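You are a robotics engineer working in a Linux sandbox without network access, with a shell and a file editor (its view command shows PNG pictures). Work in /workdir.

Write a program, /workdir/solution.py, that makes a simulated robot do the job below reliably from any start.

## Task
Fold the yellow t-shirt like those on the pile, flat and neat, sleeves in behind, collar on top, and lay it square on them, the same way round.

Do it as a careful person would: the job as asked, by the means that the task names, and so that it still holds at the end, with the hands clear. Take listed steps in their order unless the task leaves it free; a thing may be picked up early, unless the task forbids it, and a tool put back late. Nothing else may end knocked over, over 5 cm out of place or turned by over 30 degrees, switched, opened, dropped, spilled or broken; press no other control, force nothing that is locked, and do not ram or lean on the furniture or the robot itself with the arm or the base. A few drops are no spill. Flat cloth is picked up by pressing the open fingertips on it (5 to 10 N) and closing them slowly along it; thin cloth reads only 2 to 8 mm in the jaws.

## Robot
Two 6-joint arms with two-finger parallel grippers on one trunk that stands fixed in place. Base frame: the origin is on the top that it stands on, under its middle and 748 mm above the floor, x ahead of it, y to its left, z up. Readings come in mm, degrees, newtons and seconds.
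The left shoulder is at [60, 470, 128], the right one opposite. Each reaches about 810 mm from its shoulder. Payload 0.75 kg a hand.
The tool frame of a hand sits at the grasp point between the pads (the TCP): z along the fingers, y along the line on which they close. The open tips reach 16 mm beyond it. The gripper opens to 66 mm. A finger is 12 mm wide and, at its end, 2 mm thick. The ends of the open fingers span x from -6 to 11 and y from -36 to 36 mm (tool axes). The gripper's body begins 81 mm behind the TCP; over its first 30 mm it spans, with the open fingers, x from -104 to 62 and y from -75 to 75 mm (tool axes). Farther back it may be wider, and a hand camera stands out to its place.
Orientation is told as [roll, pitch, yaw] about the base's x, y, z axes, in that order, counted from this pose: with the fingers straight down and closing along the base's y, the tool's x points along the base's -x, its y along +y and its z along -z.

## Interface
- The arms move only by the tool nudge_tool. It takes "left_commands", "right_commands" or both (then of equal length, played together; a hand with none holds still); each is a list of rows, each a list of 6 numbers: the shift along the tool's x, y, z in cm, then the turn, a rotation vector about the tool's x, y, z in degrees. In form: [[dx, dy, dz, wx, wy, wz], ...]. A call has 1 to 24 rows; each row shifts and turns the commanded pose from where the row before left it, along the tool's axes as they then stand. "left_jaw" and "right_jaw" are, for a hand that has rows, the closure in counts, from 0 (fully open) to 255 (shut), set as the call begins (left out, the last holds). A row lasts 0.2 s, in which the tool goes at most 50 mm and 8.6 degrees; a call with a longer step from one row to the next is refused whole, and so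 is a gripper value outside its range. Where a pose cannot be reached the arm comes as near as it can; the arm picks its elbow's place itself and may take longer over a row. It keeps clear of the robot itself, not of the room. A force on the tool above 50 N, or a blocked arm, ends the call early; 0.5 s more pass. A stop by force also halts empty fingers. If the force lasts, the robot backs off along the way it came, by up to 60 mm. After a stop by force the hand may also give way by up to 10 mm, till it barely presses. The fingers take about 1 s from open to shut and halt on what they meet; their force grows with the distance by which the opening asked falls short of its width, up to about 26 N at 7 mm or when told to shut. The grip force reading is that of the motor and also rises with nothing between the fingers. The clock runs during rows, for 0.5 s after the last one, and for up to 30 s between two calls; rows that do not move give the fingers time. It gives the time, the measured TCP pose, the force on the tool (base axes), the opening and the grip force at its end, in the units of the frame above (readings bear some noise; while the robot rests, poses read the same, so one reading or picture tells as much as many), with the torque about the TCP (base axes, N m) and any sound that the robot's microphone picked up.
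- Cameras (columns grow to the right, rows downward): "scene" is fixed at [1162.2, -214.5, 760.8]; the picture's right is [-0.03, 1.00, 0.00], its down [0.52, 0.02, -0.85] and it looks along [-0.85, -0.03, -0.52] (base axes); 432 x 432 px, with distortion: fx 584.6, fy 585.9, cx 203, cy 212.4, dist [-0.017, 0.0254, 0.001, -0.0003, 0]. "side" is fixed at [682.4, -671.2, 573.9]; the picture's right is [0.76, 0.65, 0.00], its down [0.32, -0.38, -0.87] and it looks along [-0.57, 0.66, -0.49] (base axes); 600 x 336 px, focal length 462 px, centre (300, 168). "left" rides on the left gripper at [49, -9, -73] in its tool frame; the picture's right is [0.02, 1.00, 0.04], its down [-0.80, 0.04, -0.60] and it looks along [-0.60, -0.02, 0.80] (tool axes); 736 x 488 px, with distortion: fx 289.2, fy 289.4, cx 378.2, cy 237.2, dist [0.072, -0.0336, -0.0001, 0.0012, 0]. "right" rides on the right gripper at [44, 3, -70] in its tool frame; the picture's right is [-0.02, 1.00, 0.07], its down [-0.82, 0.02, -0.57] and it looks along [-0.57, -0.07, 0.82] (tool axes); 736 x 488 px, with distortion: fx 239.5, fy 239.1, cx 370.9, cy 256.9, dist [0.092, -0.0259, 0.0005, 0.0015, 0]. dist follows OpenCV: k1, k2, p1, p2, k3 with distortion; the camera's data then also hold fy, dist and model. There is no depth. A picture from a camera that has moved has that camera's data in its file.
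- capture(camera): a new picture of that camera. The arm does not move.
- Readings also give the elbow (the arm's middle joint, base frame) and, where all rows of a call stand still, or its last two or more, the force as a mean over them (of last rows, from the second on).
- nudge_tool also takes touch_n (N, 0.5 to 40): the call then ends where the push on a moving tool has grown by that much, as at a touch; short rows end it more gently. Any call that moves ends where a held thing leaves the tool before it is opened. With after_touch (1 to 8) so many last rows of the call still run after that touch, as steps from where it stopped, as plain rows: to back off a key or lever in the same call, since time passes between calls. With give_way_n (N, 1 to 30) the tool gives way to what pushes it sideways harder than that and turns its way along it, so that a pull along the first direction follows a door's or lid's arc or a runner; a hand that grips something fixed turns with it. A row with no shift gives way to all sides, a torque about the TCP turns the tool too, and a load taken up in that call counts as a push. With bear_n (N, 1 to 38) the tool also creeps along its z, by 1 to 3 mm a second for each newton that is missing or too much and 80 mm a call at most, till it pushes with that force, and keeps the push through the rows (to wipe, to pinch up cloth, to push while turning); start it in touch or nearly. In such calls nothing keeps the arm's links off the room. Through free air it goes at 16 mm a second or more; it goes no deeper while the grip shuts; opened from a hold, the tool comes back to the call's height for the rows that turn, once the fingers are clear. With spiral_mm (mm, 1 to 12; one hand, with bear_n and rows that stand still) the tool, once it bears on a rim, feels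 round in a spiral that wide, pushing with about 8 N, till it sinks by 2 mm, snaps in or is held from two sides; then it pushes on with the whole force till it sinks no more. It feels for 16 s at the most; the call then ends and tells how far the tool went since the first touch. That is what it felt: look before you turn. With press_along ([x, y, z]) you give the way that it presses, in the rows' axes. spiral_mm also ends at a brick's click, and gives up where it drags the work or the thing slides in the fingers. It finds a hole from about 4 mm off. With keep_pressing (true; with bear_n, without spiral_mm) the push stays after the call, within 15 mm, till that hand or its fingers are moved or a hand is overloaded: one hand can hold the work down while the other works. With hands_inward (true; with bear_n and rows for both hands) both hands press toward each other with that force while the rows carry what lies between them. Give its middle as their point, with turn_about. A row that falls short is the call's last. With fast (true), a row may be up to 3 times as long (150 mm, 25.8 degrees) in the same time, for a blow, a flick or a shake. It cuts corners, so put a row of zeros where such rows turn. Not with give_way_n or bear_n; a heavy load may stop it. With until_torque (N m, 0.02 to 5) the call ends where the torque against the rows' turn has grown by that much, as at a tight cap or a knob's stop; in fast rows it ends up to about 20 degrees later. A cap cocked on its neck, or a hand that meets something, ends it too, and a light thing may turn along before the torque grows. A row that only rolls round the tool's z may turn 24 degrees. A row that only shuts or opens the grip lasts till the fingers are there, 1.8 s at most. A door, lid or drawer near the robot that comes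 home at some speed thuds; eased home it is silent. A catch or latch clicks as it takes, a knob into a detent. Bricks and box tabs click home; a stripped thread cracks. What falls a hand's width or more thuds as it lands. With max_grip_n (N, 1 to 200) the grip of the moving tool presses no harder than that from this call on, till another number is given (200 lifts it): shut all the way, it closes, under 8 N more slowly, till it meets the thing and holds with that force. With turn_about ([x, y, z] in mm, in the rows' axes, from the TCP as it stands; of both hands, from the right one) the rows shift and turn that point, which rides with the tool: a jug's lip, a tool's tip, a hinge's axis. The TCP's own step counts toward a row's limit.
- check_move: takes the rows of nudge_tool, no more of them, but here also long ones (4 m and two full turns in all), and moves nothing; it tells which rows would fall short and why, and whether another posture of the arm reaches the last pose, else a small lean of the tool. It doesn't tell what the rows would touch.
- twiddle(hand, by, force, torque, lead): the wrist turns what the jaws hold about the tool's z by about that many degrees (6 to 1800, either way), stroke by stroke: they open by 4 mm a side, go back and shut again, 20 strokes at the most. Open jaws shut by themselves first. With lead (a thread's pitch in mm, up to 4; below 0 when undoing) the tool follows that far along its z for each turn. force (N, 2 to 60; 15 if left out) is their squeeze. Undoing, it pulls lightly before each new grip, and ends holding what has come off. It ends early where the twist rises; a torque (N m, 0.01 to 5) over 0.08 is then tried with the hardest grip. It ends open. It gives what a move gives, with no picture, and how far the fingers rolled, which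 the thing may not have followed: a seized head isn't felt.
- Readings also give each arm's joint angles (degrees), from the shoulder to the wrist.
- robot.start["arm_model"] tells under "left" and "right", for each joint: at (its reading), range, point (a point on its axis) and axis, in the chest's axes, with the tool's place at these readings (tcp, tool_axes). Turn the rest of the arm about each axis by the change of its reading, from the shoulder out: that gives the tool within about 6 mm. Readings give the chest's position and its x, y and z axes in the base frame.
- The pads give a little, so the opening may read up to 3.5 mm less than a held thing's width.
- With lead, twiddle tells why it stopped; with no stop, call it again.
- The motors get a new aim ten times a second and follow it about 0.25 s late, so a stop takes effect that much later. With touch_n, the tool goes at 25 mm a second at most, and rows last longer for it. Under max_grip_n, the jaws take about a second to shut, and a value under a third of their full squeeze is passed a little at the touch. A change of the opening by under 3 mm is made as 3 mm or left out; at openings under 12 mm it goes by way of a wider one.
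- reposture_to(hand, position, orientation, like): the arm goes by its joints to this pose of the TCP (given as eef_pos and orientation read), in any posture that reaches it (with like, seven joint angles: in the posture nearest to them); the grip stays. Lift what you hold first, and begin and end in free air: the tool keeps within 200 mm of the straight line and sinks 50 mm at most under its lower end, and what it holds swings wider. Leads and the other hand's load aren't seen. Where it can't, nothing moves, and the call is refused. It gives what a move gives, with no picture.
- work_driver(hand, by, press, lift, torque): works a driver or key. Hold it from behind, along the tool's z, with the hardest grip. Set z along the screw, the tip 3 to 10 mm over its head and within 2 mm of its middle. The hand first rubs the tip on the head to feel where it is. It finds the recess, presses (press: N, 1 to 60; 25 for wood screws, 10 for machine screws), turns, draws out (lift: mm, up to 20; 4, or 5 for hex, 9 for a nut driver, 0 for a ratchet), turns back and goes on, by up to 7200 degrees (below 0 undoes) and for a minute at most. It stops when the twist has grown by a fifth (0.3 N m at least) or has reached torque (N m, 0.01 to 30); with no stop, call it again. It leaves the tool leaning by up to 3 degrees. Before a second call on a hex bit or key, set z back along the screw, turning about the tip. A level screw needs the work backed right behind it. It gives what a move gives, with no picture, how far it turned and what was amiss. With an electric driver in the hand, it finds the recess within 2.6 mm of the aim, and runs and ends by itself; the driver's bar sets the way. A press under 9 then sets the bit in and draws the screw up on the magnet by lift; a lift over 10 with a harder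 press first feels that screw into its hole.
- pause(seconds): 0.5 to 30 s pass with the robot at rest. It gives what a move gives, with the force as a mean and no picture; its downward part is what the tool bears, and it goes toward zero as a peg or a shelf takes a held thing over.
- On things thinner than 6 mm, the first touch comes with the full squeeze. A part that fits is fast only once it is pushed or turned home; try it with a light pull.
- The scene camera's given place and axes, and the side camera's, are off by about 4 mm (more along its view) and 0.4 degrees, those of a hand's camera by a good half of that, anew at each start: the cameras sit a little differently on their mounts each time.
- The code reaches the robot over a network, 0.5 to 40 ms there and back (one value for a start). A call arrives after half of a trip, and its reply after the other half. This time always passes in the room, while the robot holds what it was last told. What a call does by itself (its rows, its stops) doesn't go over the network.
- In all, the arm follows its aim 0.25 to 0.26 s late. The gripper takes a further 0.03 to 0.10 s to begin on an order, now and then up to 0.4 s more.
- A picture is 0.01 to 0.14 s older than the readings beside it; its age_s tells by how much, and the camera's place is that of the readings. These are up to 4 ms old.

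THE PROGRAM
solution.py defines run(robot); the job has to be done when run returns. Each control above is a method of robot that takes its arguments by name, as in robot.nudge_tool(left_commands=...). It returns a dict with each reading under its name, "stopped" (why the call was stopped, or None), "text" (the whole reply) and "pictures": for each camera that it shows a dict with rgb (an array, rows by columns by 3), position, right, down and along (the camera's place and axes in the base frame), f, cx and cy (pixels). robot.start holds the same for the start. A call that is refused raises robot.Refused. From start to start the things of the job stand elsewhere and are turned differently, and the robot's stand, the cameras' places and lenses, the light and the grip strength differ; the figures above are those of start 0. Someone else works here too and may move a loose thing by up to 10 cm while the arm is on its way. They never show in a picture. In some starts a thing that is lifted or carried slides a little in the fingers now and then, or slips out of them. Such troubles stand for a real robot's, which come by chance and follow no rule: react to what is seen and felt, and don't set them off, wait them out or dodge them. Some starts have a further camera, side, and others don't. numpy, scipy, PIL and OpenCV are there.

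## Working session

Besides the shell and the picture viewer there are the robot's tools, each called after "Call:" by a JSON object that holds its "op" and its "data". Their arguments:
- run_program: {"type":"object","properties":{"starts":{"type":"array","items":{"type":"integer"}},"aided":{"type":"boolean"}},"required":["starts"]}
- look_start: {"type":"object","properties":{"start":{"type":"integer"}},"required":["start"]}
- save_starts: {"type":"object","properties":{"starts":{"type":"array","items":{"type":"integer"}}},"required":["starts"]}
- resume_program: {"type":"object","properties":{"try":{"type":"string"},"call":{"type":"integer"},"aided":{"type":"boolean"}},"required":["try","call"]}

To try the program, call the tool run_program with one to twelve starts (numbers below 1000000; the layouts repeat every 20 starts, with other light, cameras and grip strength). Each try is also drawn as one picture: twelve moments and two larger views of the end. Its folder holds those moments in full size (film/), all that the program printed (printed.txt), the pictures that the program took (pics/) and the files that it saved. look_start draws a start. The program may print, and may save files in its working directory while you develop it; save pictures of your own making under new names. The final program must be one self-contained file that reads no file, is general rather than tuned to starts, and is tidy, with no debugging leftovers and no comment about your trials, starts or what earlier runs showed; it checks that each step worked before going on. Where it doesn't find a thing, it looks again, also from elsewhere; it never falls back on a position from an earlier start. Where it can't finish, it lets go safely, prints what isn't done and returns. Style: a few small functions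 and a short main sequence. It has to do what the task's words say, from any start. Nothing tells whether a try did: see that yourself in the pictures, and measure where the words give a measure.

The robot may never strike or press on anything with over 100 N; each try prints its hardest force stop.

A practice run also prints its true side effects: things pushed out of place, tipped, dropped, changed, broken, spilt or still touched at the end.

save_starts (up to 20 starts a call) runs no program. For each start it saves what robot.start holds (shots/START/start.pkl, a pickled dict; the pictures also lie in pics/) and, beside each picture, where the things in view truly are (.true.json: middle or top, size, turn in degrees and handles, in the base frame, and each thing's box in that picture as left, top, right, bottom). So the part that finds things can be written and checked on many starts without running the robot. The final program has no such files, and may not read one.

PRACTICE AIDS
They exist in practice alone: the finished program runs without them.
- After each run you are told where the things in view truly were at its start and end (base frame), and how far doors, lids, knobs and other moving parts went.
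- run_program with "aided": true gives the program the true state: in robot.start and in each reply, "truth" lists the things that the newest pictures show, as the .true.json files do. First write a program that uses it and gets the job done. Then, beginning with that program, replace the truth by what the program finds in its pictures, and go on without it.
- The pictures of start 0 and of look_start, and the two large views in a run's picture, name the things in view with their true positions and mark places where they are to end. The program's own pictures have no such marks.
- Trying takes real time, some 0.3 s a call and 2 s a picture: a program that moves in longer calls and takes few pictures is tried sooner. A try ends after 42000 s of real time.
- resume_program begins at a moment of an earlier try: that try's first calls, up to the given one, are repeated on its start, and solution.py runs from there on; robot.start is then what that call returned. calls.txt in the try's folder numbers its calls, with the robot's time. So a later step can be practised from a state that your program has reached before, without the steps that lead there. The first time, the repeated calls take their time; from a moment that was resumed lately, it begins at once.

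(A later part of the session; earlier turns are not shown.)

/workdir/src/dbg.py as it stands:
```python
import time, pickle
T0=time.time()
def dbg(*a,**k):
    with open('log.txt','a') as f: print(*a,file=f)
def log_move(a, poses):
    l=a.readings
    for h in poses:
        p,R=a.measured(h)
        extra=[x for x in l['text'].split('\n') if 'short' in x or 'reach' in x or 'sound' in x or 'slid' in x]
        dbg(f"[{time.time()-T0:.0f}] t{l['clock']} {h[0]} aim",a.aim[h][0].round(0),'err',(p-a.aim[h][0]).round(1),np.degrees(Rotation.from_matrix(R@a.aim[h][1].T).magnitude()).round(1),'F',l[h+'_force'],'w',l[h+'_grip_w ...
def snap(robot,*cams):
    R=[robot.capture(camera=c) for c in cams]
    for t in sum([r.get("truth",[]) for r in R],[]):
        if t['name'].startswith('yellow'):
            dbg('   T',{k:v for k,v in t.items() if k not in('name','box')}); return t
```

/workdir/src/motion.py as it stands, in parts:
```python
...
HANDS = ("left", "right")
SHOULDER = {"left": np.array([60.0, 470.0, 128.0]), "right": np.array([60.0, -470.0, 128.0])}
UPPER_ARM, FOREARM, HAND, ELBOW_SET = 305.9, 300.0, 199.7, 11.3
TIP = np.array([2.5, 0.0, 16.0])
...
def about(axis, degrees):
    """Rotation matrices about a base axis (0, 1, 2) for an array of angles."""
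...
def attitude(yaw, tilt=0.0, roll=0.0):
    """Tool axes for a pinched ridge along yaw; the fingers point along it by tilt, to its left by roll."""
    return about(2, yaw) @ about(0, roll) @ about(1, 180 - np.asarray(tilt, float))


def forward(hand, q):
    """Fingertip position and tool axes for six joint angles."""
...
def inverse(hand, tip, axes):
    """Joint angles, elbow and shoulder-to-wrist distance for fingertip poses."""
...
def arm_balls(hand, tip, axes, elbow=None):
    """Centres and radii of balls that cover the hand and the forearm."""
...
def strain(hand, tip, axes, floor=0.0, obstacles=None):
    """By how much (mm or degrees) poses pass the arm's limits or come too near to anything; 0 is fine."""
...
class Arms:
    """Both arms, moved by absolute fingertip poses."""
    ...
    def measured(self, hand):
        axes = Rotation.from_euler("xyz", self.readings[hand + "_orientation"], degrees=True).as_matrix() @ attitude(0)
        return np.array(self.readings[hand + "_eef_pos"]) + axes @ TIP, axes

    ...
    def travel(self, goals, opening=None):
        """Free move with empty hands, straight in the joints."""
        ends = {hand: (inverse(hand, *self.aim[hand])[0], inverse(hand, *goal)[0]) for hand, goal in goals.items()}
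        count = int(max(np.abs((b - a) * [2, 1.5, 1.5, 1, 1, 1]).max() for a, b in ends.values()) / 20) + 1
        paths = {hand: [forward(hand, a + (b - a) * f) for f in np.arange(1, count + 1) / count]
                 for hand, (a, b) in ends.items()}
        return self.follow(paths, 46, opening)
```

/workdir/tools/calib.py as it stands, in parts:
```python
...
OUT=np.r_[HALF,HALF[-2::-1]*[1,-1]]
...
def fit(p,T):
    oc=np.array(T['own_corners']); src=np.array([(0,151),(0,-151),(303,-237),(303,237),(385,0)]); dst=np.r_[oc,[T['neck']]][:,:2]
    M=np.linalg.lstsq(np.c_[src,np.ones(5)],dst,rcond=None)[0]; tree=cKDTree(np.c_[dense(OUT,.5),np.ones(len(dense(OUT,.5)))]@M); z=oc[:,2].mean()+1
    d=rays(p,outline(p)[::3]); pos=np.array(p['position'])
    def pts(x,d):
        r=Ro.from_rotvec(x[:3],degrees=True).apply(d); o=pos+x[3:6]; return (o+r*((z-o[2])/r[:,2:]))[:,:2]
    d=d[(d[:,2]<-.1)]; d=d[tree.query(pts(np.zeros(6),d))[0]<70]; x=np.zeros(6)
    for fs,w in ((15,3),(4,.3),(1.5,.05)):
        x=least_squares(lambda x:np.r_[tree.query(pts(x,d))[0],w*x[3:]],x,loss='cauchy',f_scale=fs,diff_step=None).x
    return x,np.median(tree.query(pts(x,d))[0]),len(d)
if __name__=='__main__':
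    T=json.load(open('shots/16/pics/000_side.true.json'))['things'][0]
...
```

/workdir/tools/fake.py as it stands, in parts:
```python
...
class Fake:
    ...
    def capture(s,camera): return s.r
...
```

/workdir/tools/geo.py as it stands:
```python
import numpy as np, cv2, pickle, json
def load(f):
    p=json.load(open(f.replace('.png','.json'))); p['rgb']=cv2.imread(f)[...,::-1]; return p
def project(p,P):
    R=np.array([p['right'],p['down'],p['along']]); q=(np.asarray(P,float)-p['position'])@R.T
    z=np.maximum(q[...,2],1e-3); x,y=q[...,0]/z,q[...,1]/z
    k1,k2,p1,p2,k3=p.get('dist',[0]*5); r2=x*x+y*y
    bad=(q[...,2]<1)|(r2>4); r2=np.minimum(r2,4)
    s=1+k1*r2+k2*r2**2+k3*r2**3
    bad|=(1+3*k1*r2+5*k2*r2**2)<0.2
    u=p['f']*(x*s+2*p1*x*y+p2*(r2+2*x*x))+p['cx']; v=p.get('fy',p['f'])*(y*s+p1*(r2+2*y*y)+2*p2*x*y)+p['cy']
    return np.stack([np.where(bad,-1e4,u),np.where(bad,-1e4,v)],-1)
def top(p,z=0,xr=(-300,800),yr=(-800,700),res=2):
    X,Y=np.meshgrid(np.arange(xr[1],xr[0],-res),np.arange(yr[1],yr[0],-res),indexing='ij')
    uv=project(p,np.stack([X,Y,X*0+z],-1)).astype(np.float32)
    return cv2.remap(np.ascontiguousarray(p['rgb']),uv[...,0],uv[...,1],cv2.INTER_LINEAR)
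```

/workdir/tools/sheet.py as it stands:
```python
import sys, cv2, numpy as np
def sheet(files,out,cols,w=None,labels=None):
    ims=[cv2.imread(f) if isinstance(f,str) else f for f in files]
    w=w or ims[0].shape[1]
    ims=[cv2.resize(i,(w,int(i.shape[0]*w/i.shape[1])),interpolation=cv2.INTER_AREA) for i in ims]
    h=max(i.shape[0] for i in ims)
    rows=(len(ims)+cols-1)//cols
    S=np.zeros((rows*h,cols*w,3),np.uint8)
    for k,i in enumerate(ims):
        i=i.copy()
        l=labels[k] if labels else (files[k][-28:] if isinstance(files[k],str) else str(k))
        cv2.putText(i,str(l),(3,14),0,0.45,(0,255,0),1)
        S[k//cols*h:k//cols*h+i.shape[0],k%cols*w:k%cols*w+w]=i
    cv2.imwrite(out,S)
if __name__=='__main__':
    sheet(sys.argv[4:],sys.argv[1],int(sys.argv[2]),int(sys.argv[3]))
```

```bash
cd /workdir && cat > /tmp/s.py <<'E'
PARK={'left':(np.array([330,400,300.]),attitude(0)),'right':(np.array([330,-480,300.]),attitude(0))}
def run(robot):
    a=Arms(robot); a.travel(PARK,66)
    T={}
    for c in ('scene','left','right'):
        for t in robot.capture(camera=c)['truth']+robot.start['truth']: T.setdefault(t['name'],t)
    S=np.array(T['yellow t-shirt']['centre']); P=np.array(T.get('folded yellow t-shirt',{'centre':[280,200,40]})['centre'])
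    rng=np.random.default_rng(int(robot.start['pictures']['left']['f']*10)); rec=[]
    for h in HANDS:
        other=[x for x in HANDS if x!=h][0]; ob=arm_balls(other,*a.aim[other])
        for k in range(16 if h=='left' else 14):
            tgt=S if k<12 else P
            for _ in range(20000):
                R=attitude(rng.uniform(-180,180),rng.uniform(-35,40),rng.uniform(-30,30))
                d=R@[-np.sin(np.radians(20)),0,np.cos(np.radians(20))]
                if k>=12 and d[2]>-.93+_/1e5: continue
                tip=tgt-d*(rng.uniform(300,560) if k<12 else rng.uniform(260,450))+R@(TIP-[47,0,-72])
                if tip[2]<140 or strain(h,tip,R,100,ob)>0: continue
                q0,q1=inverse(h,*a.aim[h])[0],inverse(h,tip,R)[0]
                path=[forward(h,q0+(q1-q0)*f) for f in np.linspace(0,1,14)[1:]]
                if all(strain(h,*p,100,ob)==0 and p[0][2]>135 for p in path): break
            else: continue
            a.travel({h:(tip,R)},66 if k%4 else 0)
            r=robot.capture(camera=h); p=dict(r['pictures'][h]); import cv2; cv2.imwrite(f'v_{h}{k}.png',p.pop('rgb')[...,::-1])
            rec.append(dict(hand=h,k=k,cam=p,q=a.readings[h+'_joint angles'],q0=q0,meas=a.measured(h),aim=a.aim[h],truth=r['truth']))
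        p,R=a.aim[h]
        q0,q1=inverse(h,p,R)[0],inverse(h,*PARK[h])[0]
        if h=='left':
            if max(strain(h,*forward(h,q0+(q1-q0)*f),100) for f in np.linspace(0,1,14))>0: break
            a.travel({h:PARK[h]})
    pickle.dump(rec,open('rec.pkl','wb'))
E
cat src/motion.py src/dbg.py /tmp/s.py > solution.py; cp runs/008_start16/solution.py /tmp/sol008.py
```

```text
(no output)
```

Call:
{"op": "run_program", "data": {"starts": [21,23,24,26,29,34,37,39], "aided": true}}

```text
start 21: the program ran to its end; ended at 135 s after 74 calls; force stops 0; side effects: none; picture: runs/009_start21/film.png
truly, at the start (base frame, mm): yellow t-shirt middle [352.0, -143.0, -6.0], its own corners (two of the hem, then the upper outer ends) [[99.0, -159.0, -7.0], [292.0, -390.0, -6.0], [578.0, -255.0, -5.0], [282.0, 98.0, -5.0]], the middle of its top edge [491.0, -27.0, -7.0], 100% lying open; folded yellow t-shirt middle [168.0, 196.0, 42.0], turned 132.0 degrees; folded yellow t-shirt middle [171.0, 190.0, 22.0], turned 133.0 degrees; folded yellow t-shirt middle [170.0, 200.0, 1.0], turned 131.0 degrees
truly, at the end (base frame, mm): yellow t-shirt middle [352.0, -143.0, -6.0], its own corners (two of the hem, then the upper outer ends) [[99.0, -159.0, -7.0], [292.0, -390.0, -6.0], [578.0, -255.0, -5.0], [282.0, 98.0, -5.0]], the middle of its top edge [491.0, -27.0, -7.0], 100% lying open; folded yellow t-shirt middle [168.0, 196.0, 42.0], turned 132.0 degrees; folded yellow t-shirt middle [171.0, 190.0, 22.0], turned 133.0 degrees; folded yellow t-shirt middle [170.0, 200.0, 1.0], turned 131.0 degrees

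start 23: the program ran to its end; ended at 110 s after 68 calls; force stops 0; side effects: none; picture: runs/009_start23/film.png
truly, at the start (base frame, mm): yellow t-shirt middle [398.0, -200.0, -2.0], its own corners (two of the hem, then the upper outer ends) [[205.0, -37.0, -3.0], [185.0, -337.0, -3.0], [486.0, -435.0, -2.0], [508.0, 21.0, 7.0]], the middle of its top edge [575.0, -209.0, -3.0], 100% lying open; folded yellow t-shirt middle [408.0, 197.0, 46.0], turned 96.0 degrees; folded yellow t-shirt middle [408.0, 188.0, 26.0], turned 97.0 degrees; folded yellow t-shirt middle [412.0, 195.0, 5.0], turned 95.0 degrees; price stand middle [94.0, 330.0, 51.0], turned 21.0 degrees
truly, at the end (base frame, mm): yellow t-shirt middle [398.0, -200.0, -2.0], its own corners (two of the hem, then the upper outer ends) [[205.0, -37.0, -3.0], [185.0, -337.0, -3.0], [486.0, -435.0, -2.0], [508.0, 21.0, 7.0]], the middle of its top edge [575.0, -209.0, -3.0], 100% lying open; folded yellow t-shirt middle [408.0, 197.0, 46.0], turned 96.0 degrees; folded yellow t-shirt middle [408.0, 188.0, 26.0], turned 97.0 degrees; folded yellow t-shirt middle [412.0, 195.0, 5.0], turned 95.0 degrees; price stand middle [94.0, 330.0, 51.0], turned 21.0 degrees

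start 24: the program ran to its end; ended at 102 s after 68 calls; force stops 0; side effects: none; picture: runs/009_start24/film.png
truly, at the start (base frame, mm): yellow t-shirt middle [292.0, -186.0, -2.0], its own corners (two of the hem, then the upper outer ends) [[78.0, -48.0, -3.0], [96.0, -348.0, -2.0], [406.0, -410.0, -1.0], [379.0, 50.0, -1.0]], the middle of its top edge [472.0, -175.0, -3.0], 100% lying open; folded yellow t-shirt middle [223.0, 193.0, 46.0], turned 80.0 degrees; folded yellow t-shirt middle [223.0, 188.0, 26.0], turned 82.0 degrees; folded yellow t-shirt middle [230.0, 193.0, 6.0], turned 79.0 degrees
truly, at the end (base frame, mm): yellow t-shirt middle [292.0, -186.0, -2.0], its own corners (two of the hem, then the upper outer ends) [[78.0, -48.0, -3.0], [96.0, -348.0, -2.0], [406.0, -410.0, -1.0], [379.0, 50.0, -1.0]], the middle of its top edge [472.0, -175.0, -3.0], 100% lying open; folded yellow t-shirt middle [223.0, 193.0, 46.0], turned 80.0 degrees; folded yellow t-shirt middle [223.0, 188.0, 26.0], turned 82.0 degrees; folded yellow t-shirt middle [230.0, 193.0, 6.0], turned 79.0 degrees

start 26: the program ran to its end; ended at 144 s after 76 calls; force stops 0; side effects: none; picture: runs/009_start26/film.png
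truly, at the start (base frame, mm): yellow t-shirt middle [303.0, -195.0, -1.0], its own corners (two of the hem, then the upper outer ends) [[90.0, -56.0, -1.0], [106.0, -356.0, -1.0], [416.0, -420.0, 0.0], [391.0, 40.0, 0.0]], the middle of its top edge [483.0, -185.0, -1.0], 100% lying open; folded yellow t-shirt middle [245.0, 168.0, 48.0], turned 73.0 degrees; folded yellow t-shirt middle [246.0, 164.0, 27.0], turned 74.0 degrees; folded yellow t-shirt middle [253.0, 168.0, 7.0], turned 71.0 degrees
truly, at the end (base frame, mm): yellow t-shirt middle [303.0, -195.0, -1.0], its own corners (two of the hem, then the upper outer ends) [[90.0, -56.0, -1.0], [106.0, -356.0, -1.0], [416.0, -420.0, 0.0], [391.0, 40.0, 0.0]], the middle of its top edge [483.0, -185.0, -1.0], 100% lying open; folded yellow t-shirt middle [245.0, 168.0, 48.0], turned 73.0 degrees; folded yellow t-shirt middle [246.0, 164.0, 27.0], turned 74.0 degrees; folded yellow t-shirt middle [253.0, 168.0, 7.0], turned 71.0 degrees

start 29: the program ran to its end; ended at 123 s after 69 calls; force stops 0; side effects: none; picture: runs/009_start29/film.png
truly, at the start (base frame, mm): yellow t-shirt middle [267.0, -215.0, -6.0], its own corners (two of the hem, then the upper outer ends) [[81.0, -43.0, -6.0], [47.0, -342.0, -5.0], [343.0, -456.0, -5.0], [394.0, 2.0, -5.0]], the middle of its top edge [447.0, -236.0, -6.0], 100% lying open; folded yellow t-shirt middle [347.0, 152.0, 43.0], turned 84.0 degrees; folded yellow t-shirt middle [345.0, 146.0, 22.0], turned 86.0 degrees; folded yellow t-shirt middle [351.0, 153.0, 2.0], turned 83.0 degrees
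truly, at the end (base frame, mm): yellow t-shirt middle [267.0, -215.0, -6.0], its own corners (two of the hem, then the upper outer ends) [[81.0, -43.0, -6.0], [47.0, -342.0, -5.0], [343.0, -456.0, -5.0], [394.0, 2.0, -5.0]], the middle of its top edge [447.0, -236.0, -6.0], 100% lying open; folded yellow t-shirt middle [347.0, 152.0, 43.0], turned 84.0 degrees; folded yellow t-shirt middle [345.0, 146.0, 22.0], turned 86.0 degrees; folded yellow t-shirt middle [351.0, 153.0, 2.0], turned 83.0 degrees

start 34: the program ran to its end; ended at 111 s after 71 calls; force stops 0; side effects: none; picture: runs/009_start34/film.png
truly, at the start (base frame, mm): yellow t-shirt middle [292.0, -193.0, -1.0], its own corners (two of the hem, then the upper outer ends) [[83.0, -48.0, -1.0], [91.0, -349.0, 0.0], [400.0, -420.0, 0.0], [387.0, 40.0, 0.0]], the middle of its top edge [472.0, -187.0, -1.0], 100% lying open; folded yellow t-shirt middle [355.0, 187.0, 48.0], turned 90.0 degrees; folded yellow t-shirt middle [353.0, 183.0, 27.0], turned 92.0 degrees; folded yellow t-shirt middle [359.0, 189.0, 7.0], turned 89.0 degrees
truly, at the end (base frame, mm): yellow t-shirt middle [292.0, -193.0, -1.0], its own corners (two of the hem, then the upper outer ends) [[83.0, -48.0, -1.0], [91.0, -349.0, 0.0], [400.0, -420.0, 0.0], [387.0, 40.0, 0.0]], the middle of its top edge [472.0, -187.0, -1.0], 100% lying open; folded yellow t-shirt middle [355.0, 187.0, 48.0], turned 90.0 degrees; folded yellow t-shirt middle [353.0, 183.0, 27.0], turned 92.0 degrees; folded yellow t-shirt middle [359.0, 189.0, 7.0], turned 89.0 degrees; price stand middle [-58.0, 302.0, 53.0], turned 130.0 degrees

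start 37: the program ran to its end; ended at 128 s after 71 calls; force stops 0; side effects: none; picture: runs/009_start37/film.png
truly, at the start (base frame, mm): yellow t-shirt middle [290.0, -190.0, -2.0], its own corners (two of the hem, then the upper outer ends) [[80.0, -48.0, -3.0], [92.0, -349.0, -2.0], [401.0, -416.0, -2.0], [382.0, 44.0, -2.0]], the middle of its top edge [470.0, -183.0, -3.0], 100% lying open; folded yellow t-shirt middle [212.0, 150.0, 46.0], turned 119.0 degrees; folded yellow t-shirt middle [215.0, 146.0, 25.0], turned 120.0 degrees; folded yellow t-shirt middle [217.0, 152.0, 5.0], turned 117.0 degrees
truly, at the end (base frame, mm): yellow t-shirt middle [290.0, -190.0, -2.0], its own corners (two of the hem, then the upper outer ends) [[80.0, -48.0, -3.0], [92.0, -349.0, -2.0], [401.0, -416.0, -2.0], [382.0, 44.0, -2.0]], the middle of its top edge [470.0, -183.0, -3.0], 100% lying open; folded yellow t-shirt middle [212.0, 150.0, 46.0], turned 119.0 degrees; folded yellow t-shirt middle [215.0, 146.0, 25.0], turned 120.0 degrees; folded yellow t-shirt middle [217.0, 152.0, 5.0], turned 117.0 degrees

start 39: the program ran to its end; ended at 110 s after 66 calls; force stops 0; side effects: none; picture: runs/009_start39/film.png
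truly, at the start (base frame, mm): yellow t-shirt middle [439.0, -103.0, 2.0], its own corners (two of the hem, then the upper outer ends) [[241.0, 56.0, 1.0], [232.0, -245.0, 1.0], [520.0, -334.0, 3.0], [552.0, 122.0, 2.0]], the middle of its top edge [617.0, -113.0, 1.0], 100% lying open; folded yellow t-shirt middle [427.0, 272.0, 50.0], turned 81.0 degrees; folded yellow t-shirt middle [425.0, 267.0, 30.0], turned 82.0 degrees; folded yellow t-shirt middle [432.0, 273.0, 9.0], turned 80.0 degrees
truly, at the end (base frame, mm): yellow t-shirt middle [439.0, -103.0, 2.0], its own corners (two of the hem, then the upper outer ends) [[241.0, 56.0, 1.0], [232.0, -245.0, 1.0], [520.0, -334.0, 3.0], [552.0, 122.0, 2.0]], the middle of its top edge [617.0, -113.0, 1.0], 100% lying open; folded yellow t-shirt middle [427.0, 272.0, 50.0], turned 81.0 degrees; price stand middle [197.0, 441.0, 55.0], turned 92.0 degrees; folded yellow t-shirt middle [425.0, 267.0, 30.0], turned 82.0 degrees; folded yellow t-shirt middle [432.0, 273.0, 9.0], turned 80.0 degrees
```

```bash
cd /workdir && cat > /tmp/c.py <<'E'
import sys; sys.path.insert(0,'tools')
from calib import *
import motion as M
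D=[]
for d in sorted(glob.glob('runs/009_*')):
    n=int(d.split('start')[1]); T=[t for f in glob.glob(f'shots/{n%20}/pics/*.true.json') for t in json.load(open(f))['things'] if t['name'].startswith('yel')][0]
    for r in pickle.load(open(d+'/rec.pkl','rb')):
        if r['k']>=12: continue
        p=r['cam']; p['rgb']=cv2.imread(f"{d}/v_{r['hand']}{r['k']}.png")[...,::-1]
        try: x,e,k=fit(p,T)
        except Exception as ex: continue
        tip,R=r['meas']; dt=x[3:]+Ro.from_rotvec(x[:3],degrees=True).apply(tip-p['position'])-(tip-p['position'])
        del p['rgb']; D.append(dict(r,n=n,x=x,e=e,cnt=k,dt=dt))
        if n in(24,34): print(n,r['hand'][0],np.round(M.inverse(r['hand'],tip,R)[0]).astype(int),'rot',x[:3].round(1),'tool',(R.T@x[:3]).round(1),'dtip',dt.round(0),round(e,1),k)
pickle.dump(D,open('/tmp/cal.pkl','wb'))
E
python3 /tmp/c.py
```

```text
24 l [-78  26  69  10  64 -33] rot [-1.   0.4 -0.5] tool [ 1.1 -0.5  0.2] dtip [ 0. -6.  5.] 0.8 258
24 l [-86   5  98  19  46 -79] rot [-0.1  0.4  0.4] tool [ 0.   0.1 -0.6] dtip [-4. -3.  9.] 0.5 198
24 l [-81  21  36   5 106 -40] rot [-0.5 -0.6 -0.9] tool [ 0.2 -0.7  0.9] dtip [-10.  -7.   9.] 1.2 156
24 l [-57  27  60 -12  68  90] rot [-1.4  1.4 -0.2] tool [-0.4 -1.9 -0.6] dtip [ 8. -8.  7.] 1.1 256
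24 l [-58   9  90 -15  56  32] rot [-1.9  0.   0.1] tool [ 0.1 -1.8 -0.2] dtip [ 5. -5.  9.] 1.0 225
24 l [-34  52  29 -42  93 108] rot [-1.7  1.3  1.5] tool [-1.7 -1.5 -1.3] dtip [ 6. -9.  3.] 1.1 177
24 l [-90   2  67  33  82  90] rot [ 0.5  0.8 -1.1] tool [-0.  -1.2  0.8] dtip [ -7. -10.  16.] 1.1 163
24 l [-46  27  56 -24  83  70] rot [-1.9  0.5 -0.1] tool [-0.4 -2.   0.2] dtip [ 9. -7.  8.] 1.1 197
24 l [ -68   16   66  -14   67 -102] rot [-0.1 -0.   0.3] tool [ 0.2 -0.1 -0.2] dtip [-3. -7. 11.] 0.7 147
24 l [-61   6  73 -13  81  -6] rot [-1.1 -0.3 -0.3] tool [ 0.5 -1.   0.4] dtip [-1. -6. 14.] 1.0 177
24 l [-67   4 106 -16  35 -11] rot [-1.2 -0.4  0.6] tool [ 0.3 -1.3 -0.3] dtip [ 2. -5.  7.] 0.8 234
24 l [-67  -5 100  -9  56 -16] rot [-1.  -0.1  0.2] tool [ 0.5 -0.9 -0.2] dtip [-0. -4. 10.] 0.9 176
24 r [ 11   8  65  15 117 -89] rot [1.6 2.4 0.1] tool [-1.9 -2.2  0. ] dtip [ 5. -0.  8.] 0.4 182
24 r [   5   -7  118   34   74 -144] rot [ 1.   2.2 -0.3] tool [-0.4 -2.   1.4] dtip [ 7.  5. 13.] 0.6 215
24 r [   6    6   90   28   92 -148] rot [1.2 3.1 0.4] tool [-0.2 -3.3  0.9] dtip [11.  4.  5.] 0.8 212
24 r [ 83  -7 104 -19  81 126] rot [-1.6  1.1 -2.8] tool [ 2.5 -0.8  2.1] dtip [ 3. -8.  1.] 1.3 259
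24 r [100 -24 124 -28  83  74] rot [-1.5  0.6 -1.7] tool [1.6 1.6 0.8] dtip [ 2. -6. -1.] 0.4 198
24 r [ 60 -24  90 -14 106 -46] rot [-1.6  1.  -1. ] tool [-1.4  1.5  0.5] dtip [-12.   7.   6.] 0.8 243
24 r [  9   5  96  35 103  14] rot [-0.3  0.8 -0.7] tool [-0.2  0.3  1.1] dtip [ 3.  8. 19.] 0.6 236
24 r [ 71 -14  99 -20  96 -35] rot [-1.9  1.  -1.9] tool [-1.7  2.   1. ] dtip [-8.  3.  1.] 0.7 271
24 r [ 47  -5  82  12 102  71] rot [ 0.5  2.4 -0.9] tool [0.2 2.3 1.2] dtip [ 3. -8.  2.] 0.7 182
24 r [ 37 -38 106  -2  94 -68] rot [-0.4  1.5 -0.5] tool [-1.5  0.2  0.6] dtip [-9.  7.  8.] 0.6 240
24 r [ 64 -38 106   2  87 100] rot [-1.5  0.1 -0.5] tool [ 1.2 -0.9  0.2] dtip [-11.   1.  -0.] 0.9 225
24 r [ 49  12  78   7  93 133] rot [ 0.4  5.  -1. ] tool [4.8 1.1 1.2] dtip [21. -9.  2.] 0.8 212
34 l [-75 -14  97  11  67  25] rot [ 0.6 -3.1  0.8] tool [-2.9  1.1  0.9] dtip [-3. -3.  9.] 1.2 156
34 l [-52   9  80 -25  73  12] rot [ 2.  -1.9  0.1] tool [-2.6  0.9  0.5] dtip [ 5. -5.  3.] 1.2 272
34 l [-60 -23 120 -12  46  24] rot [ 0.8 -1.3  0.4] tool [-1.3  0.6  0.6] dtip [3. 3. 6.] 1.3 217
34 l [-54  20  47 -20 100  -3] rot [ 2.5 -1.5  1.1] tool [-2.9  0.9 -0.8] dtip [ 9. -7. 10.] 1.0 256
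34 l [-55  16  85 -21  51  80] rot [ 1.2 -0.7 -0.2] tool [0.3 1.2 0.6] dtip [ 5. -5.  1.] 0.7 169
34 l [-37  25  38 -27 107  54] rot [ 1.7 -0.3  0.9] tool [-0.4  1.6 -1. ] dtip [14. -3.  5.] 1.2 178
34 l [-77 -16 106   2  56 -28] rot [ 1.  -2.4  0.6] tool [-2.4 -0.8  0.9] dtip [ 2. -2.  9.] 1.0 209
34 l [-83  44  34  13  82 -92] rot [ 1.2 -2.8  1.9] tool [-1.  -3.4 -0.5] dtip [ 7. -4.  3.] 0.5 200
34 l [-69   8  62   9  82  71] rot [ 0.8 -6.1  2.6] tool [-3.4  5.8  0.2] dtip [-19. -14. -18.] 0.7 164
34 l [-70  -2 110  -4  34  -4] rot [ 0.5 -2.   0.4] tool [-1.9 -0.5  0.9] dtip [ 0. -5.  3.] 0.8 255
34 l [-45  18  89 -40  52 100] rot [ 1.1 -0.2 -0.8] tool [1.  0.7 0.7] dtip [ 5. -4. -1.] 0.8 182
34 l [-56  35  42 -13  80  96] rot [1.4 0.7 0.6] tool [ 1.4  0.3 -0.8] dtip [13. -6. -1.] 0.7 209
34 r [ 36 -16 105   8  90 -17] rot [ 1.3  3.5 -3.6] tool [-3.3  0.6  3.9] dtip [5. 9. 3.] 0.7 192
34 r [ 79  -4  82 -26 112 -36] rot [ 1.3 -0.5 -4.2] tool [-0.8  0.2  4.4] dtip [-19.  -1.  -6.] 1.0 235
34 r [ 54  -8  85   5  91 130] rot [ 2.   2.1 -4.1] tool [0.7 2.  4.5] dtip [ -7. -15.   3.] 0.9 240
34 r [ 66  -2  59   2 120  83] rot [ 0.5 -0.6 -3.4] tool [-0.8 -0.6  3.4] dtip [-19.  -9.   0.] 0.7 197
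34 r [ 34 -25  95   0  97 -83] rot [ 2.7  3.5 -3.6] tool [-1.8 -3.1  4.4] dtip [1. 4. 8.] 0.5 168
34 r [ 85   5  92 -23 103  35] rot [ 1.4 -0.9 -4.7] tool [-0.4  0.9  4.9] dtip [-8. -6. -5.] 0.7 229
34 r [ 73  -2  93 -15  99  26] rot [ 1.4 -0.3 -4.4] tool [-1.   0.2  4.5] dtip [-8. -4. -3.] 0.8 220
34 r [  85   -3   96  -31   86 -146] rot [ 2.1  1.3 -5.6] tool [ 0.5 -1.7  5.8] dtip [ -7. -19.  -3.] 0.7 196
34 r [  -4   33   57   28  120 -111] rot [ 2.2  2.8 -2.5] tool [-0.  -3.8  2.2] dtip [ 7.  2. 10.] 0.9 167
34 r [  89  -19  107  -30   80 -162] rot [ 1.1  1.4 -5. ] tool [-0.1 -1.6  5.1] dtip [-10. -14.  -6.] 0.6 197
34 r [ -7 -14 111  27  97 -76] rot [ 3.   1.8 -4.2] tool [-1.1 -3.6  4. ] dtip [ 1.  8. 12.] 0.9 192
34 r [  49   25   37   -4  118 -156] rot [ 1.1  6.4 -3.8] tool [ 3.4 -5.6  3.6] dtip [ 22. -10.  -9.] 0.9 246
```

```bash
cd /workdir && python3 - <<'E'
import re
s=open('tools/calib.py').read()
s=s.replace("    return x,np.median(tree.query(pts(x,d))[0]),len(d)","""    P=pts(x,d); e,i=tree.query(P); ok=e<4; t=tree.data[(i+2)%tree.n]-tree.data[i-2]; nr=t[:,::-1]*[1,-1]/np.linalg.norm(t,axis=1)[:,None]
    J=np.stack([((pts(x+np.eye(6)[j]*.01,d)-P)*nr).sum(1)/.01 for j in range(6)],1)[ok]; fit.H=J.T@J/len(J)
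    return x,np.median(tree.query(pts(x,d))[0]),len(d)""")
open('tools/calib.py','w').write(s)
s=open('/tmp/c.py').read().replace("dt=dt))","dt=dt,H=fit.H))").replace("if n in(24,34)","if 0"); open('/tmp/c.py','w').write(s)
E
python3 /tmp/c.py; cat > /tmp/m.py <<'E'
import sys,pickle; sys.path.insert(0,'src')
from motion import *
np.set_printoptions(linewidth=200,suppress=True,precision=1)
D=[r for r in pickle.load(open('/tmp/cal.pkl','rb')) if r['e']<1.5 and r['cnt']>140]
def cols(r):
    h=r['hand']; tip,R=r['meas']; q,el,_=inverse(h,tip,R); c=np.array(r['cam']['position']); k=np.pi/180
    W=about(2,q[0]); F=W@about(1,q[1]+q[2]); G=F@about(2,q[3]); wr=tip-R@(TIP+[0,0,HAND])
    ax=[W[:,2],W[:,1],W[:,1],F[:,2],G[:,1],R[:,2]]; pt=[SHOULDER[h],SHOULDER[h],el,wr,wr,wr]
    J=np.array([np.r_[a,k*np.cross(a,c-p)] for a,p in zip(ax,pt)]).T
    mount=np.array([np.r_[a,0,0,0] for a in R.T]+[np.r_[0,0,0,a] for a in R.T]).T
    base=np.array([np.r_[a,k*np.cross(a,c-SHOULDER[h])] for a in np.eye(3)[:2]]+[np.r_[0,0,0,a] for a in np.eye(3)]).T
    masses=[((SHOULDER[h]+el)/2,.8,2),((el+wr)/2,.7,3),(wr+R@[0,0,80],.7,6)]
    tau=np.array([sum(m*np.cross(p-pt[j],[0,0,-1])@ax[j] for p,m,n in masses if j<n) for j in range(6)])/100
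    return dict(off=J,mount=mount,base=base,sag=J*tau,back=J*np.sign(q-r['q0']),gb=J*np.tanh(tau*8),scale=J*(q-[0,0,80,0,80,0])*k, s=J*np.sin(q*k),c=J*np.cos(q*k),s2=J*np.sin(2*q*k),c2=J*np.cos(2*q*k),
      len=np.array([np.r_[0,0,0,(el-SHOULDER[h])/300],np.r_[0,0,0,F[:,2]]]).T)
C=[cols(r) for r in D]; grp=sorted({(r['n'],r['hand']) for r in D})
PR=dict(off=2,mount=np.r_[.3,.3,.3,2.5,2.5,2.5],base=np.r_[.5,.5,5,5,5],sag=1,back=1,gb=1,scale=1,s=1,c=1,s2=1,c2=1,len=3)
def solve(per,glob,show=0):
    np_=sum(C[0][k].shape[1] for k in per); ng=sum(C[0][k].shape[1] for k in glob); A=[];b=[];F=[]
    for r,c in zip(D,C):
        M=np.zeros((6,ng+np_*len(grp))); g=grp.index((r['n'],r['hand']))
        if glob: M[:,:ng]=np.hstack([c[k] for k in glob])
        if per: M[:,ng+g*np_:ng+(g+1)*np_]=np.hstack([c[k]*PR[k] for k in per])
        L=np.linalg.cholesky(r['H']).T; A.append(L@M); b.append(L@r['x']); F.append(M)
    A_=np.vstack(A); x=np.linalg.solve(A_.T@A_+np.diag(np.r_[np.ones(ng)*.05,np.ones(np_*len(grp))*.5]),A_.T@np.concatenate(b))
    e=np.array([np.linalg.norm(a@x-y) for a,y in zip(A,b)]); res=np.array([r['x']-f@x for r,f in zip(D,F)])
    print(per,glob,'median %.1f p90 %.1f'%(np.median(e),np.percentile(e,90)),np.median(abs(res),0)*1.5)
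    if show:
        print(np.round(x[:ng]*10))
        for g,v in zip(grp,x[ng:].reshape(len(grp),-1)): print(g,v*np.concatenate([np.ones(C[0][k].shape[1])*PR[k] for k in per]))
if __name__=='__main__':
  print(len(D),np.median([np.sqrt(r['x']@r['H']@r['x']) for r in D]))
  solve([],['off','sag','mount'])
  solve(['off'],[]); solve(['off','mount'],['base'])
  for k in ('sag','back','gb'): solve(['off','mount'],['base',k])
  solve(['off','mount'],['base','sag','gb','back'],1)
  for k in (['base'],['scale'],['s','c'],['s2','c2'],['len'],['sag'],['gb'],['back']): solve(['off','mount']+k,['base','sag','gb','back'])
E
python3 /tmp/m.py
```

```text
184 16.046558066286813
[] ['off', 'sag', 'mount'] median 14.3 p90 24.3 [ 2.1  2.6  2.  10.7  8.9  7.5]
['off'] [] median 3.2 p90 5.2 [ 1.2  1.3  0.6 11.2  9.5  6.9]
['off', 'mount'] ['base'] median 1.9 p90 3.5 [0.8 1.1 0.5 9.2 5.4 5.4]
['off', 'mount'] ['base', 'sag'] median 1.9 p90 3.4 [0.8 1.  0.5 9.  5.5 5.2]
['off', 'mount'] ['base', 'back'] median 1.9 p90 3.4 [0.8 1.  0.5 9.1 5.4 5.3]
['off', 'mount'] ['base', 'gb'] median 1.9 p90 3.5 [0.8 1.1 0.5 9.2 5.3 5.3]
['off', 'mount'] ['base', 'sag', 'gb', 'back'] median 1.9 p90 3.4 [0.8 1.  0.5 8.7 5.6 5.4]
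[ -2.  -8.  58. -36.  50.   0.   1.   1.  10.  13.   0.   0.   4.  -5.  -1.  -2.   0.   0.  -0.  -0.  -0.   0.  -0.]
(21, 'left') [-0.3  1.2 -1.1  2.7  2.3 -2.5 -0.1 -0.2 -0.1  3.3  2.  -3.6]
(21, 'right') [-0.1 -1.8  1.5  3.9 -1.2  4.3 -0.3 -0.1  0.1 -1.2  0.9  0.1]
(23, 'left') [-1.  -0.4  0.5  2.4  0.6 -0.2 -0.4 -0.   0.   1.9 -1.3 -4.1]
(23, 'right') [ 2.1  0.2  0.7 -1.3 -2.8  1.  -0.4 -0.2  0.  -1.2 -1.5  1.8]
(24, 'left') [-0.1 -0.1 -0.  -1.4 -0.8  0.1  0.  -0.4 -0.   2.2  2.  -3.9]
(24, 'right') [-0.5  0.3 -0.6  2.   1.8  0.7 -0.1 -0.2 -0.  -0.8  1.6  2. ]
(26, 'left') [ -1.9  -0.1   0.3   3.   -2.3  -0.6   0.2  -0.1  -0.    3.9   1.5 -12. ]
(26, 'right') [ 0.8  0.3 -0.4  0.6  0.5 -1.  -0.3 -0.3 -0.1  0.6  2.4  1.8]
(29, 'left') [ 0.  -0.1 -0.1 -0.   1.4 -2.5  0.1 -0.5 -0.   4.6 -0.7 -5.9]
(29, 'right') [ 0.9  0.7 -1.7 -1.7  2.2  1.3 -0.2 -0.3 -0.   0.3  3.   8.6]
(34, 'left') [-0.9 -0.5  0.4  2.1  0.1 -1.4 -0.1 -0.5 -0.   0.1  1.1  1. ]
(34, 'right') [-0.6 -0.2 -0.4  2.9  1.4  4.1 -0.1 -0.7  0.1 -1.1  2.   3.7]
(37, 'left') [-1.1  0.8 -0.4  3.4  0.4  2.9  0.   0.2  0.1 -3.5 -0.2  1.5]
(37, 'right') [ 0.6  0.2 -0.2  1.6 -0.2  2.6 -0.  -0.2  0.   2.1  1.3  1.7]
(39, 'left') [-0.8  0.4  0.   0.5 -0.5  2.3 -0.4 -0.2  0.1  2.8 -2.9 -1.5]
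(39, 'right') [-0.3 -0.8  1.1  2.9 -1.1 -0.3 -0.4 -0.1 -0.  -0.1  0.5  2.5]
['off', 'mount', 'base'] ['base', 'sag', 'gb', 'back'] median 1.6 p90 2.9 [0.7 0.8 0.5 7.  4.6 4.2]
['off', 'mount', 'scale'] ['base', 'sag', 'gb', 'back'] median 1.7 p90 2.8 [0.7 0.9 0.5 8.7 5.4 4.5]
['off', 'mount', 's', 'c'] ['base', 'sag', 'gb', 'back'] median 1.6 p90 2.7 [0.7 0.9 0.5 8.8 5.2 4.4]
['off', 'mount', 's2', 'c2'] ['base', 'sag', 'gb', 'back'] median 1.6 p90 2.6 [0.7 0.9 0.5 8.2 5.  4.5]
['off', 'mount', 'len'] ['base', 'sag', 'gb', 'back'] median 1.8 p90 2.9 [0.7 0.9 0.5 7.9 5.1 4.8]
['off', 'mount', 'sag'] ['base', 'sag', 'gb', 'back'] median 1.8 p90 3.1 [0.7 1.  0.5 8.5 5.5 5. ]
['off', 'mount', 'gb'] ['base', 'sag', 'gb', 'back'] median 1.9 p90 3.2 [0.8 0.9 0.5 8.5 5.6 5.3]
['off', 'mount', 'back'] ['base', 'sag', 'gb', 'back'] median 1.8 p90 3.0 [0.8 0.9 0.5 8.5 5.1 5.2]
```

```bash
cd /workdir && cat > /tmp/b.py <<'E'
import sys; sys.path.insert(0,'tools')
from calib import *
ims=[];L=[]
for n in (0,2,3,5,7,8,10,11,12,13,15,18):
    T=[t for f in glob.glob(f'shots/{n}/pics/*.true.json') for t in json.load(open(f))['things'] if t['name'].startswith('yel')][0]
    oc=np.array(T['own_corners'])[:,:2]; N=np.array(T['neck'][:2]); z=min(c[2] for c in T['own_corners'])
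    if n==10: a0,b0,a1,b1=oc[1],N,(0,-151),(385,0)
    elif n==13: a0,b0,a1,b1=oc[0],N,(0,151),(385,0)
    else: a0,b0,a1,b1=oc[0],oc[1],(0,151),(0,-151)
    c=lambda v:complex(*v); r=(c(b0)-c(a0))/(c(b1)-c(a1)); r/=abs(r); o=c(a0)-r*c(a1)
    A,S=np.meshgrid(np.arange(430,-30,-1.),np.arange(270,-270,-1.),indexing='ij'); W=o+r*(A+1j*S); P=np.stack([W.real,W.imag,A*0+z+4],-1); best=None
    for cam in ('scene','side','left','right'):
        p=load(f'shots/{n}/pics/000_{cam}.png'); uv=project(p,P).astype(np.float32); im=cv2.remap(np.ascontiguousarray(p['rgb']),uv[...,0],uv[...,1],cv2.INTER_CUBIC)
        sc=((im[...,1]+8.)/(im[...,2]+8.)>1.5).sum()*(1 if cam[0]=='s' else .85)
        if best is None or sc>best[0]: best=sc,im[...,::-1].copy(),cam
    im=best[1]; im=np.clip(im*(200/np.percentile(im[...,2],90)),0,255).astype(np.uint8); px=lambda q:np.c_[270-np.array(q)[:,1],430-np.array(q)[:,0]].astype(np.int32)
    cv2.polylines(im,[px(OUT)],True,(0,0,255),1)
    for q in px([(24,85),(352,88),(24,-85),(352,-88)]): cv2.line(im,(q[0]-18,q[1]),(q[0]+18,q[1]),(255,0,0),3)
    ims.append(im); L.append(f'{n} {best[2]}')
sheet(ims,'view/a.png',4,380,L)
E
python3 /tmp/b.py
```

```text
(no output)
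```

View /workdir/view/a.png

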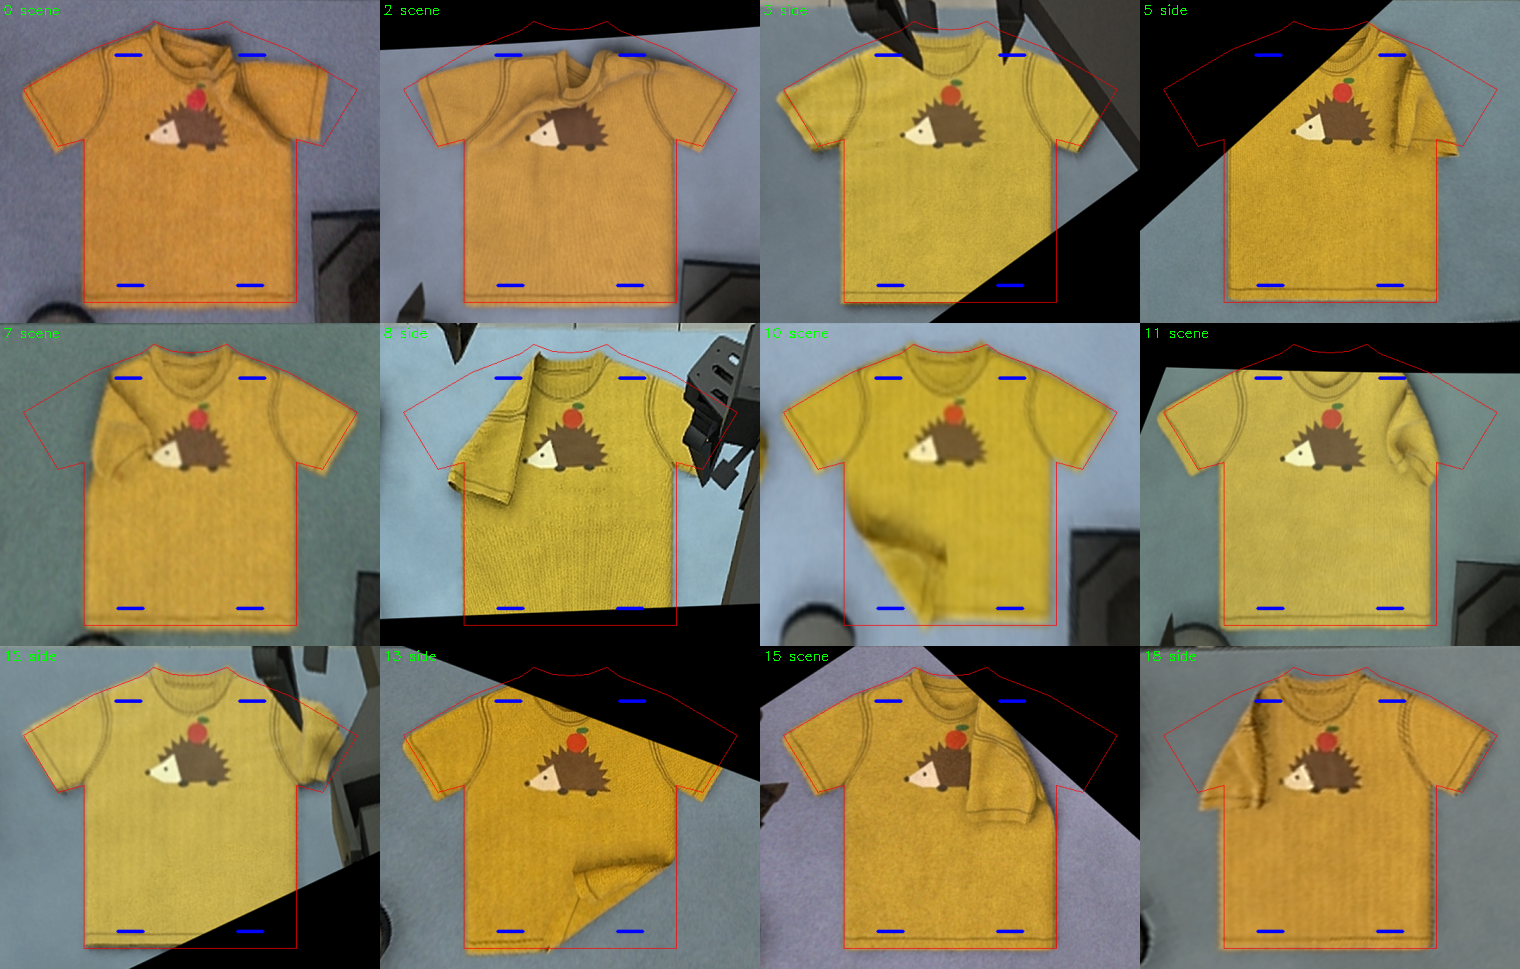

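```bash
cd /workdir && cat > src/vision.py <<'E'
FINGER = np.array([[[13, 30, 19], [-8, 30, 19], [13, 40, 19]], [[22, 28, -75], [-50, 28, -75], [30, 85, -75]]], float)
ERROR_SIZES = np.array([1.0, 0.7, 0.8, 2.2, 1.6, 2.2, 2.5, 2.5, 3.0, 0.25, 0.25, 0.25])
CELL, CORNER, CELLS = 2.0, np.array([-200.0, -700.0]), (500, 650)


class View:
    """A picture of a hand's camera, sorted into yellow cloth (1), hidden (0) and anything else (-1)."""

    def __init__(self, hand, picture, tip, axes):
        self.hand, self.joints = hand, inverse(hand, tip, axes)[0]
        self.place = axes.T @ (picture["position"] - tip)
        self.facing = axes.T @ np.transpose([picture["right"], picture["down"], picture["along"]])
        self.lens = np.array([[picture["f"], 0, picture["cx"]], [0, picture.get("fy", picture["f"]), picture["cy"]], [0, 0, 1]])
        self.bend = np.array(picture.get("dist", np.zeros(5)), float)
        red, green, blue = cv2.split(cv2.GaussianBlur(picture["rgb"].astype(np.float32), (0, 0), 0.8) + 6)
        hidden = np.ones(red.shape, np.uint8)
        hidden[2:-2, 2:-2] = 0
        for side in (1, -1):
            finger = np.linspace(*FINGER * [1, side, 1], 30).reshape(-1, 3) - TIP
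            spots = self.pixels((finger - self.place) @ self.facing, bent=False)
            cv2.fillConvexPoly(hidden, cv2.convexHull(spots[np.isfinite(spots[:, 0])].astype(np.int32)), 1)
        yellowness, redness = np.log(green / blue), np.log(red / green)
        sure = (yellowness > 0.5) & (redness > -0.15) & (redness < yellowness - 0.1) & (hidden == 0)
        level, bright = (np.median(yellowness[sure]), np.median(green[sure])) if sure.sum() > 200 else (1.0, 100)
        yellow = (yellowness > 0.5 * level) & (redness > -0.15) & (green > 0.25 * bright)
        dark = ((green < 0.3 * bright) & ~yellow).astype(np.uint8)
        hidden |= cv2.dilate(cv2.erode(dark, np.ones((9, 9))), np.ones((15, 15)))
        self.label = np.where(hidden, 0, np.where(yellow, 1, -1)).astype(np.float32)
        self.glow = green - blue

    def pixels(self, points, bent=True):
        """Picture places of points in the camera's frame; NaN where they are out of its sight."""
        x, y = np.moveaxis(points[..., :2] / np.where(points[..., 2:] > 1, points[..., 2:], np.nan), -1, 0)
        if bent:
            k1, k2, p1, p2, k3 = self.bend
            r = x * x + y * y
            gain = np.where((r < 4) & (3 * k1 * r + 5 * k2 * r * r > -0.6), 1 + r * (k1 + r * (k2 + r * k3)), np.nan)
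            x, y = x * gain + 2 * p1 * x * y + p2 * (r + 2 * x * x), y * gain + 2 * p2 * x * y + p1 * (r + 2 * y * y)
        return np.stack([x, y], -1) * self.lens.diagonal()[:2] + self.lens[:2, 2]

    def pose(self, errors):
        """Where the camera truly stood, given the errors of the joints and of the camera's mount."""
        error = errors[self.hand]
        tip, axes = forward(self.hand, self.joints + error[:6])
        return tip + axes @ (self.place + error[6:9]), axes @ Rotation.from_rotvec(error[9:], degrees=True).as_matrix() @ self.facing

    def edge_rays(self):
        """Pairs of rays, in the camera's frame, through points on the cloth's edges and a step along them."""
        pairs = [np.zeros((1, 2, 2))]
        blind = cv2.dilate((self.label == 0).astype(np.uint8), np.ones((9, 9)))
        for line in cv2.findContours((self.label > 0).astype(np.uint8), cv2.RETR_EXTERNAL, cv2.CHAIN_APPROX_NONE)[0]:
            if cv2.contourArea(line) > 600:
                line = line[:, 0]
                along = ndimage.gaussian_filter1d(line.astype(float), 3, axis=0, order=1, mode="wrap")
                along /= np.linalg.norm(along, axis=1, keepdims=True) + 1e-9
                across, steps = along[:, ::-1] * [1, -1], np.arange(-3, 3.5, 0.5)
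                slope = np.diff(sample(self.glow.T, line + steps[:, None, None] * across), axis=0) ** 2 + 1e-9
                exact = line + across * ((steps[1:] - 0.25) @ slope / slope.sum(0))[:, None]
                pairs.append(np.stack([exact, exact + along], 1)[blind[line[:, 1], line[:, 0]] == 0][::3])
        pairs = np.concatenate(pairs)
        flat = cv2.undistortPointsIter(pairs.reshape(-1, 1, 2), self.lens, self.bend, None, None, (3, 30, 1e-6))
        flat = flat.reshape(-1, 2, 2)[1:]
        return np.insert(flat[(flat[:, 0] ** 2).sum(1) < 2], 2, 1, axis=2)


def sample(image, points):
    return ndimage.map_coordinates(image, np.moveaxis(points, -1, 0), order=1, mode="nearest")


def calibrate(views, belongs):
    """Joint and camera errors and the cloth's height that make its edges agree in all views, and their misfit."""
    sizes = np.r_[ERROR_SIZES, ERROR_SIZES, 8.0]
    rays, state = [view.edge_rays() for view in views], np.zeros(25)

    def unpack(values):
        return dict(zip(HANDS, np.split((values * sizes)[:24], 2))), values[24] * sizes[24]

    def ground(values):
        errors, height = unpack(values)
        cast = [(eye, pairs @ axes.T) for pairs, (eye, axes) in zip(rays, (view.pose(errors) for view in views))]
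        return [eye[:2] + ray[..., :2] * (height - eye[2]) / np.minimum(ray[..., 2:], -1e-3) for eye, ray in cast]

    rays = [pairs[belongs(spots[:, 0])] for pairs, spots in zip(rays, ground(state))]
    owner = np.repeat(np.arange(len(views)), [len(pairs) for pairs in rays])
    for slack in (30, 20, 12, 8, 5, 3, 2, 1.5, 1, 1, 1):
        spots, ahead = np.moveaxis(np.concatenate(ground(state)), 1, 0)
        normals = (ahead - spots)[:, ::-1] * [1, -1] / np.linalg.norm(ahead - spots, axis=1, keepdims=True)
        moves = np.stack([np.concatenate(ground(state + step))[:, 0] - spots for step in np.eye(25) / 100], -1) * 100
        keys, rows, gaps = np.c_[spots, (10 + 2 * slack) * normals], [], []
        for k in np.unique(owner):
            distance, nearest = cKDTree(keys[owner == k]).query(keys)
            i = np.flatnonzero((owner != k) & (distance < 5 + 2.5 * slack))
            j = np.flatnonzero(owner == k)[nearest[i]]
            rows.append(np.einsum("na,nab->nb", normals[j], moves[i] - moves[j]))
            gaps.append((normals[j] * (spots[i] - spots[j])).sum(1))
        rows, gaps = np.concatenate(rows), np.concatenate(gaps)
        weighted = rows.T * WEIGHT / len(views) / (slack ** 2 + gaps ** 2)
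        state -= np.linalg.solve(weighted @ rows + np.eye(25), weighted @ gaps + state)
    return *unpack(state), np.median(abs(gaps))
WEIGHT=0.3
E
cat > src/head.py <<'E'
import cv2
import numpy as np
from scipy import ndimage
from scipy.optimize import least_squares
from scipy.spatial import cKDTree
from scipy.spatial.transform import Rotation

E
sed -i '1,3d' src/motion.py
cat > tools/lib.py <<'E'
import sys,glob,json,pickle,time; sys.path.insert(0,'/workdir/tools')
from sheet import sheet
import os
for f in ('head','motion','vision','shapes'):
    if os.path.exists(f'/workdir/src/{f}.py'): exec(compile(open(f'/workdir/src/{f}.py').read(),f'/workdir/src/{f}.py','exec'))
np.set_printoptions(linewidth=200,suppress=True,precision=1)
def truth(n):
    T={}
    for f in glob.glob(f'/workdir/shots/{n%20}/pics/*.true.json'):
        for t in json.load(open(f))['things']:
            if t['name'] not in T or t['centre'][2]>T[t['name']]['centre'][2]: T[t['name']]=t
    return T['yellow t-shirt'],T['folded yellow t-shirt']
def views9(n):
    d=f'/workdir/runs/009_start{n}'; V=[]
    for r in pickle.load(open(d+'/rec.pkl','rb')):
        if r['k']%4==0: continue
        p=r['cam']; p['rgb']=cv2.imread(f"{d}/v_{r['hand']}{r['k']}.png")[...,::-1]; v=View(r['hand'],p,*r['meas']); v.rgb=p['rgb']; v.k=r['k']; V.append(v)
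    return V
def overlay(v):
    im=v.rgb[...,::-1].copy(); im=np.clip(im*1.4,0,255).astype(np.uint8)
    for m,c in ((v.label>0,(0,0,255)),(v.label==0,(0,255,0))): cv2.drawContours(im,cv2.findContours(m.astype(np.uint8),cv2.RETR_LIST,cv2.CHAIN_APPROX_NONE)[0],-1,c,2)
    return im
E
cat > /tmp/b.py <<'E'
exec(open('tools/lib.py').read())
ims=[]
for n in (21,23,24,26,29,34,37,39):
    V=views9(n); ims+=[overlay(V[1]),overlay(V[-3])]
sheet(ims,'view/a.png',4,400)
E
python3 /tmp/b.py
```

```text
(no output)
```

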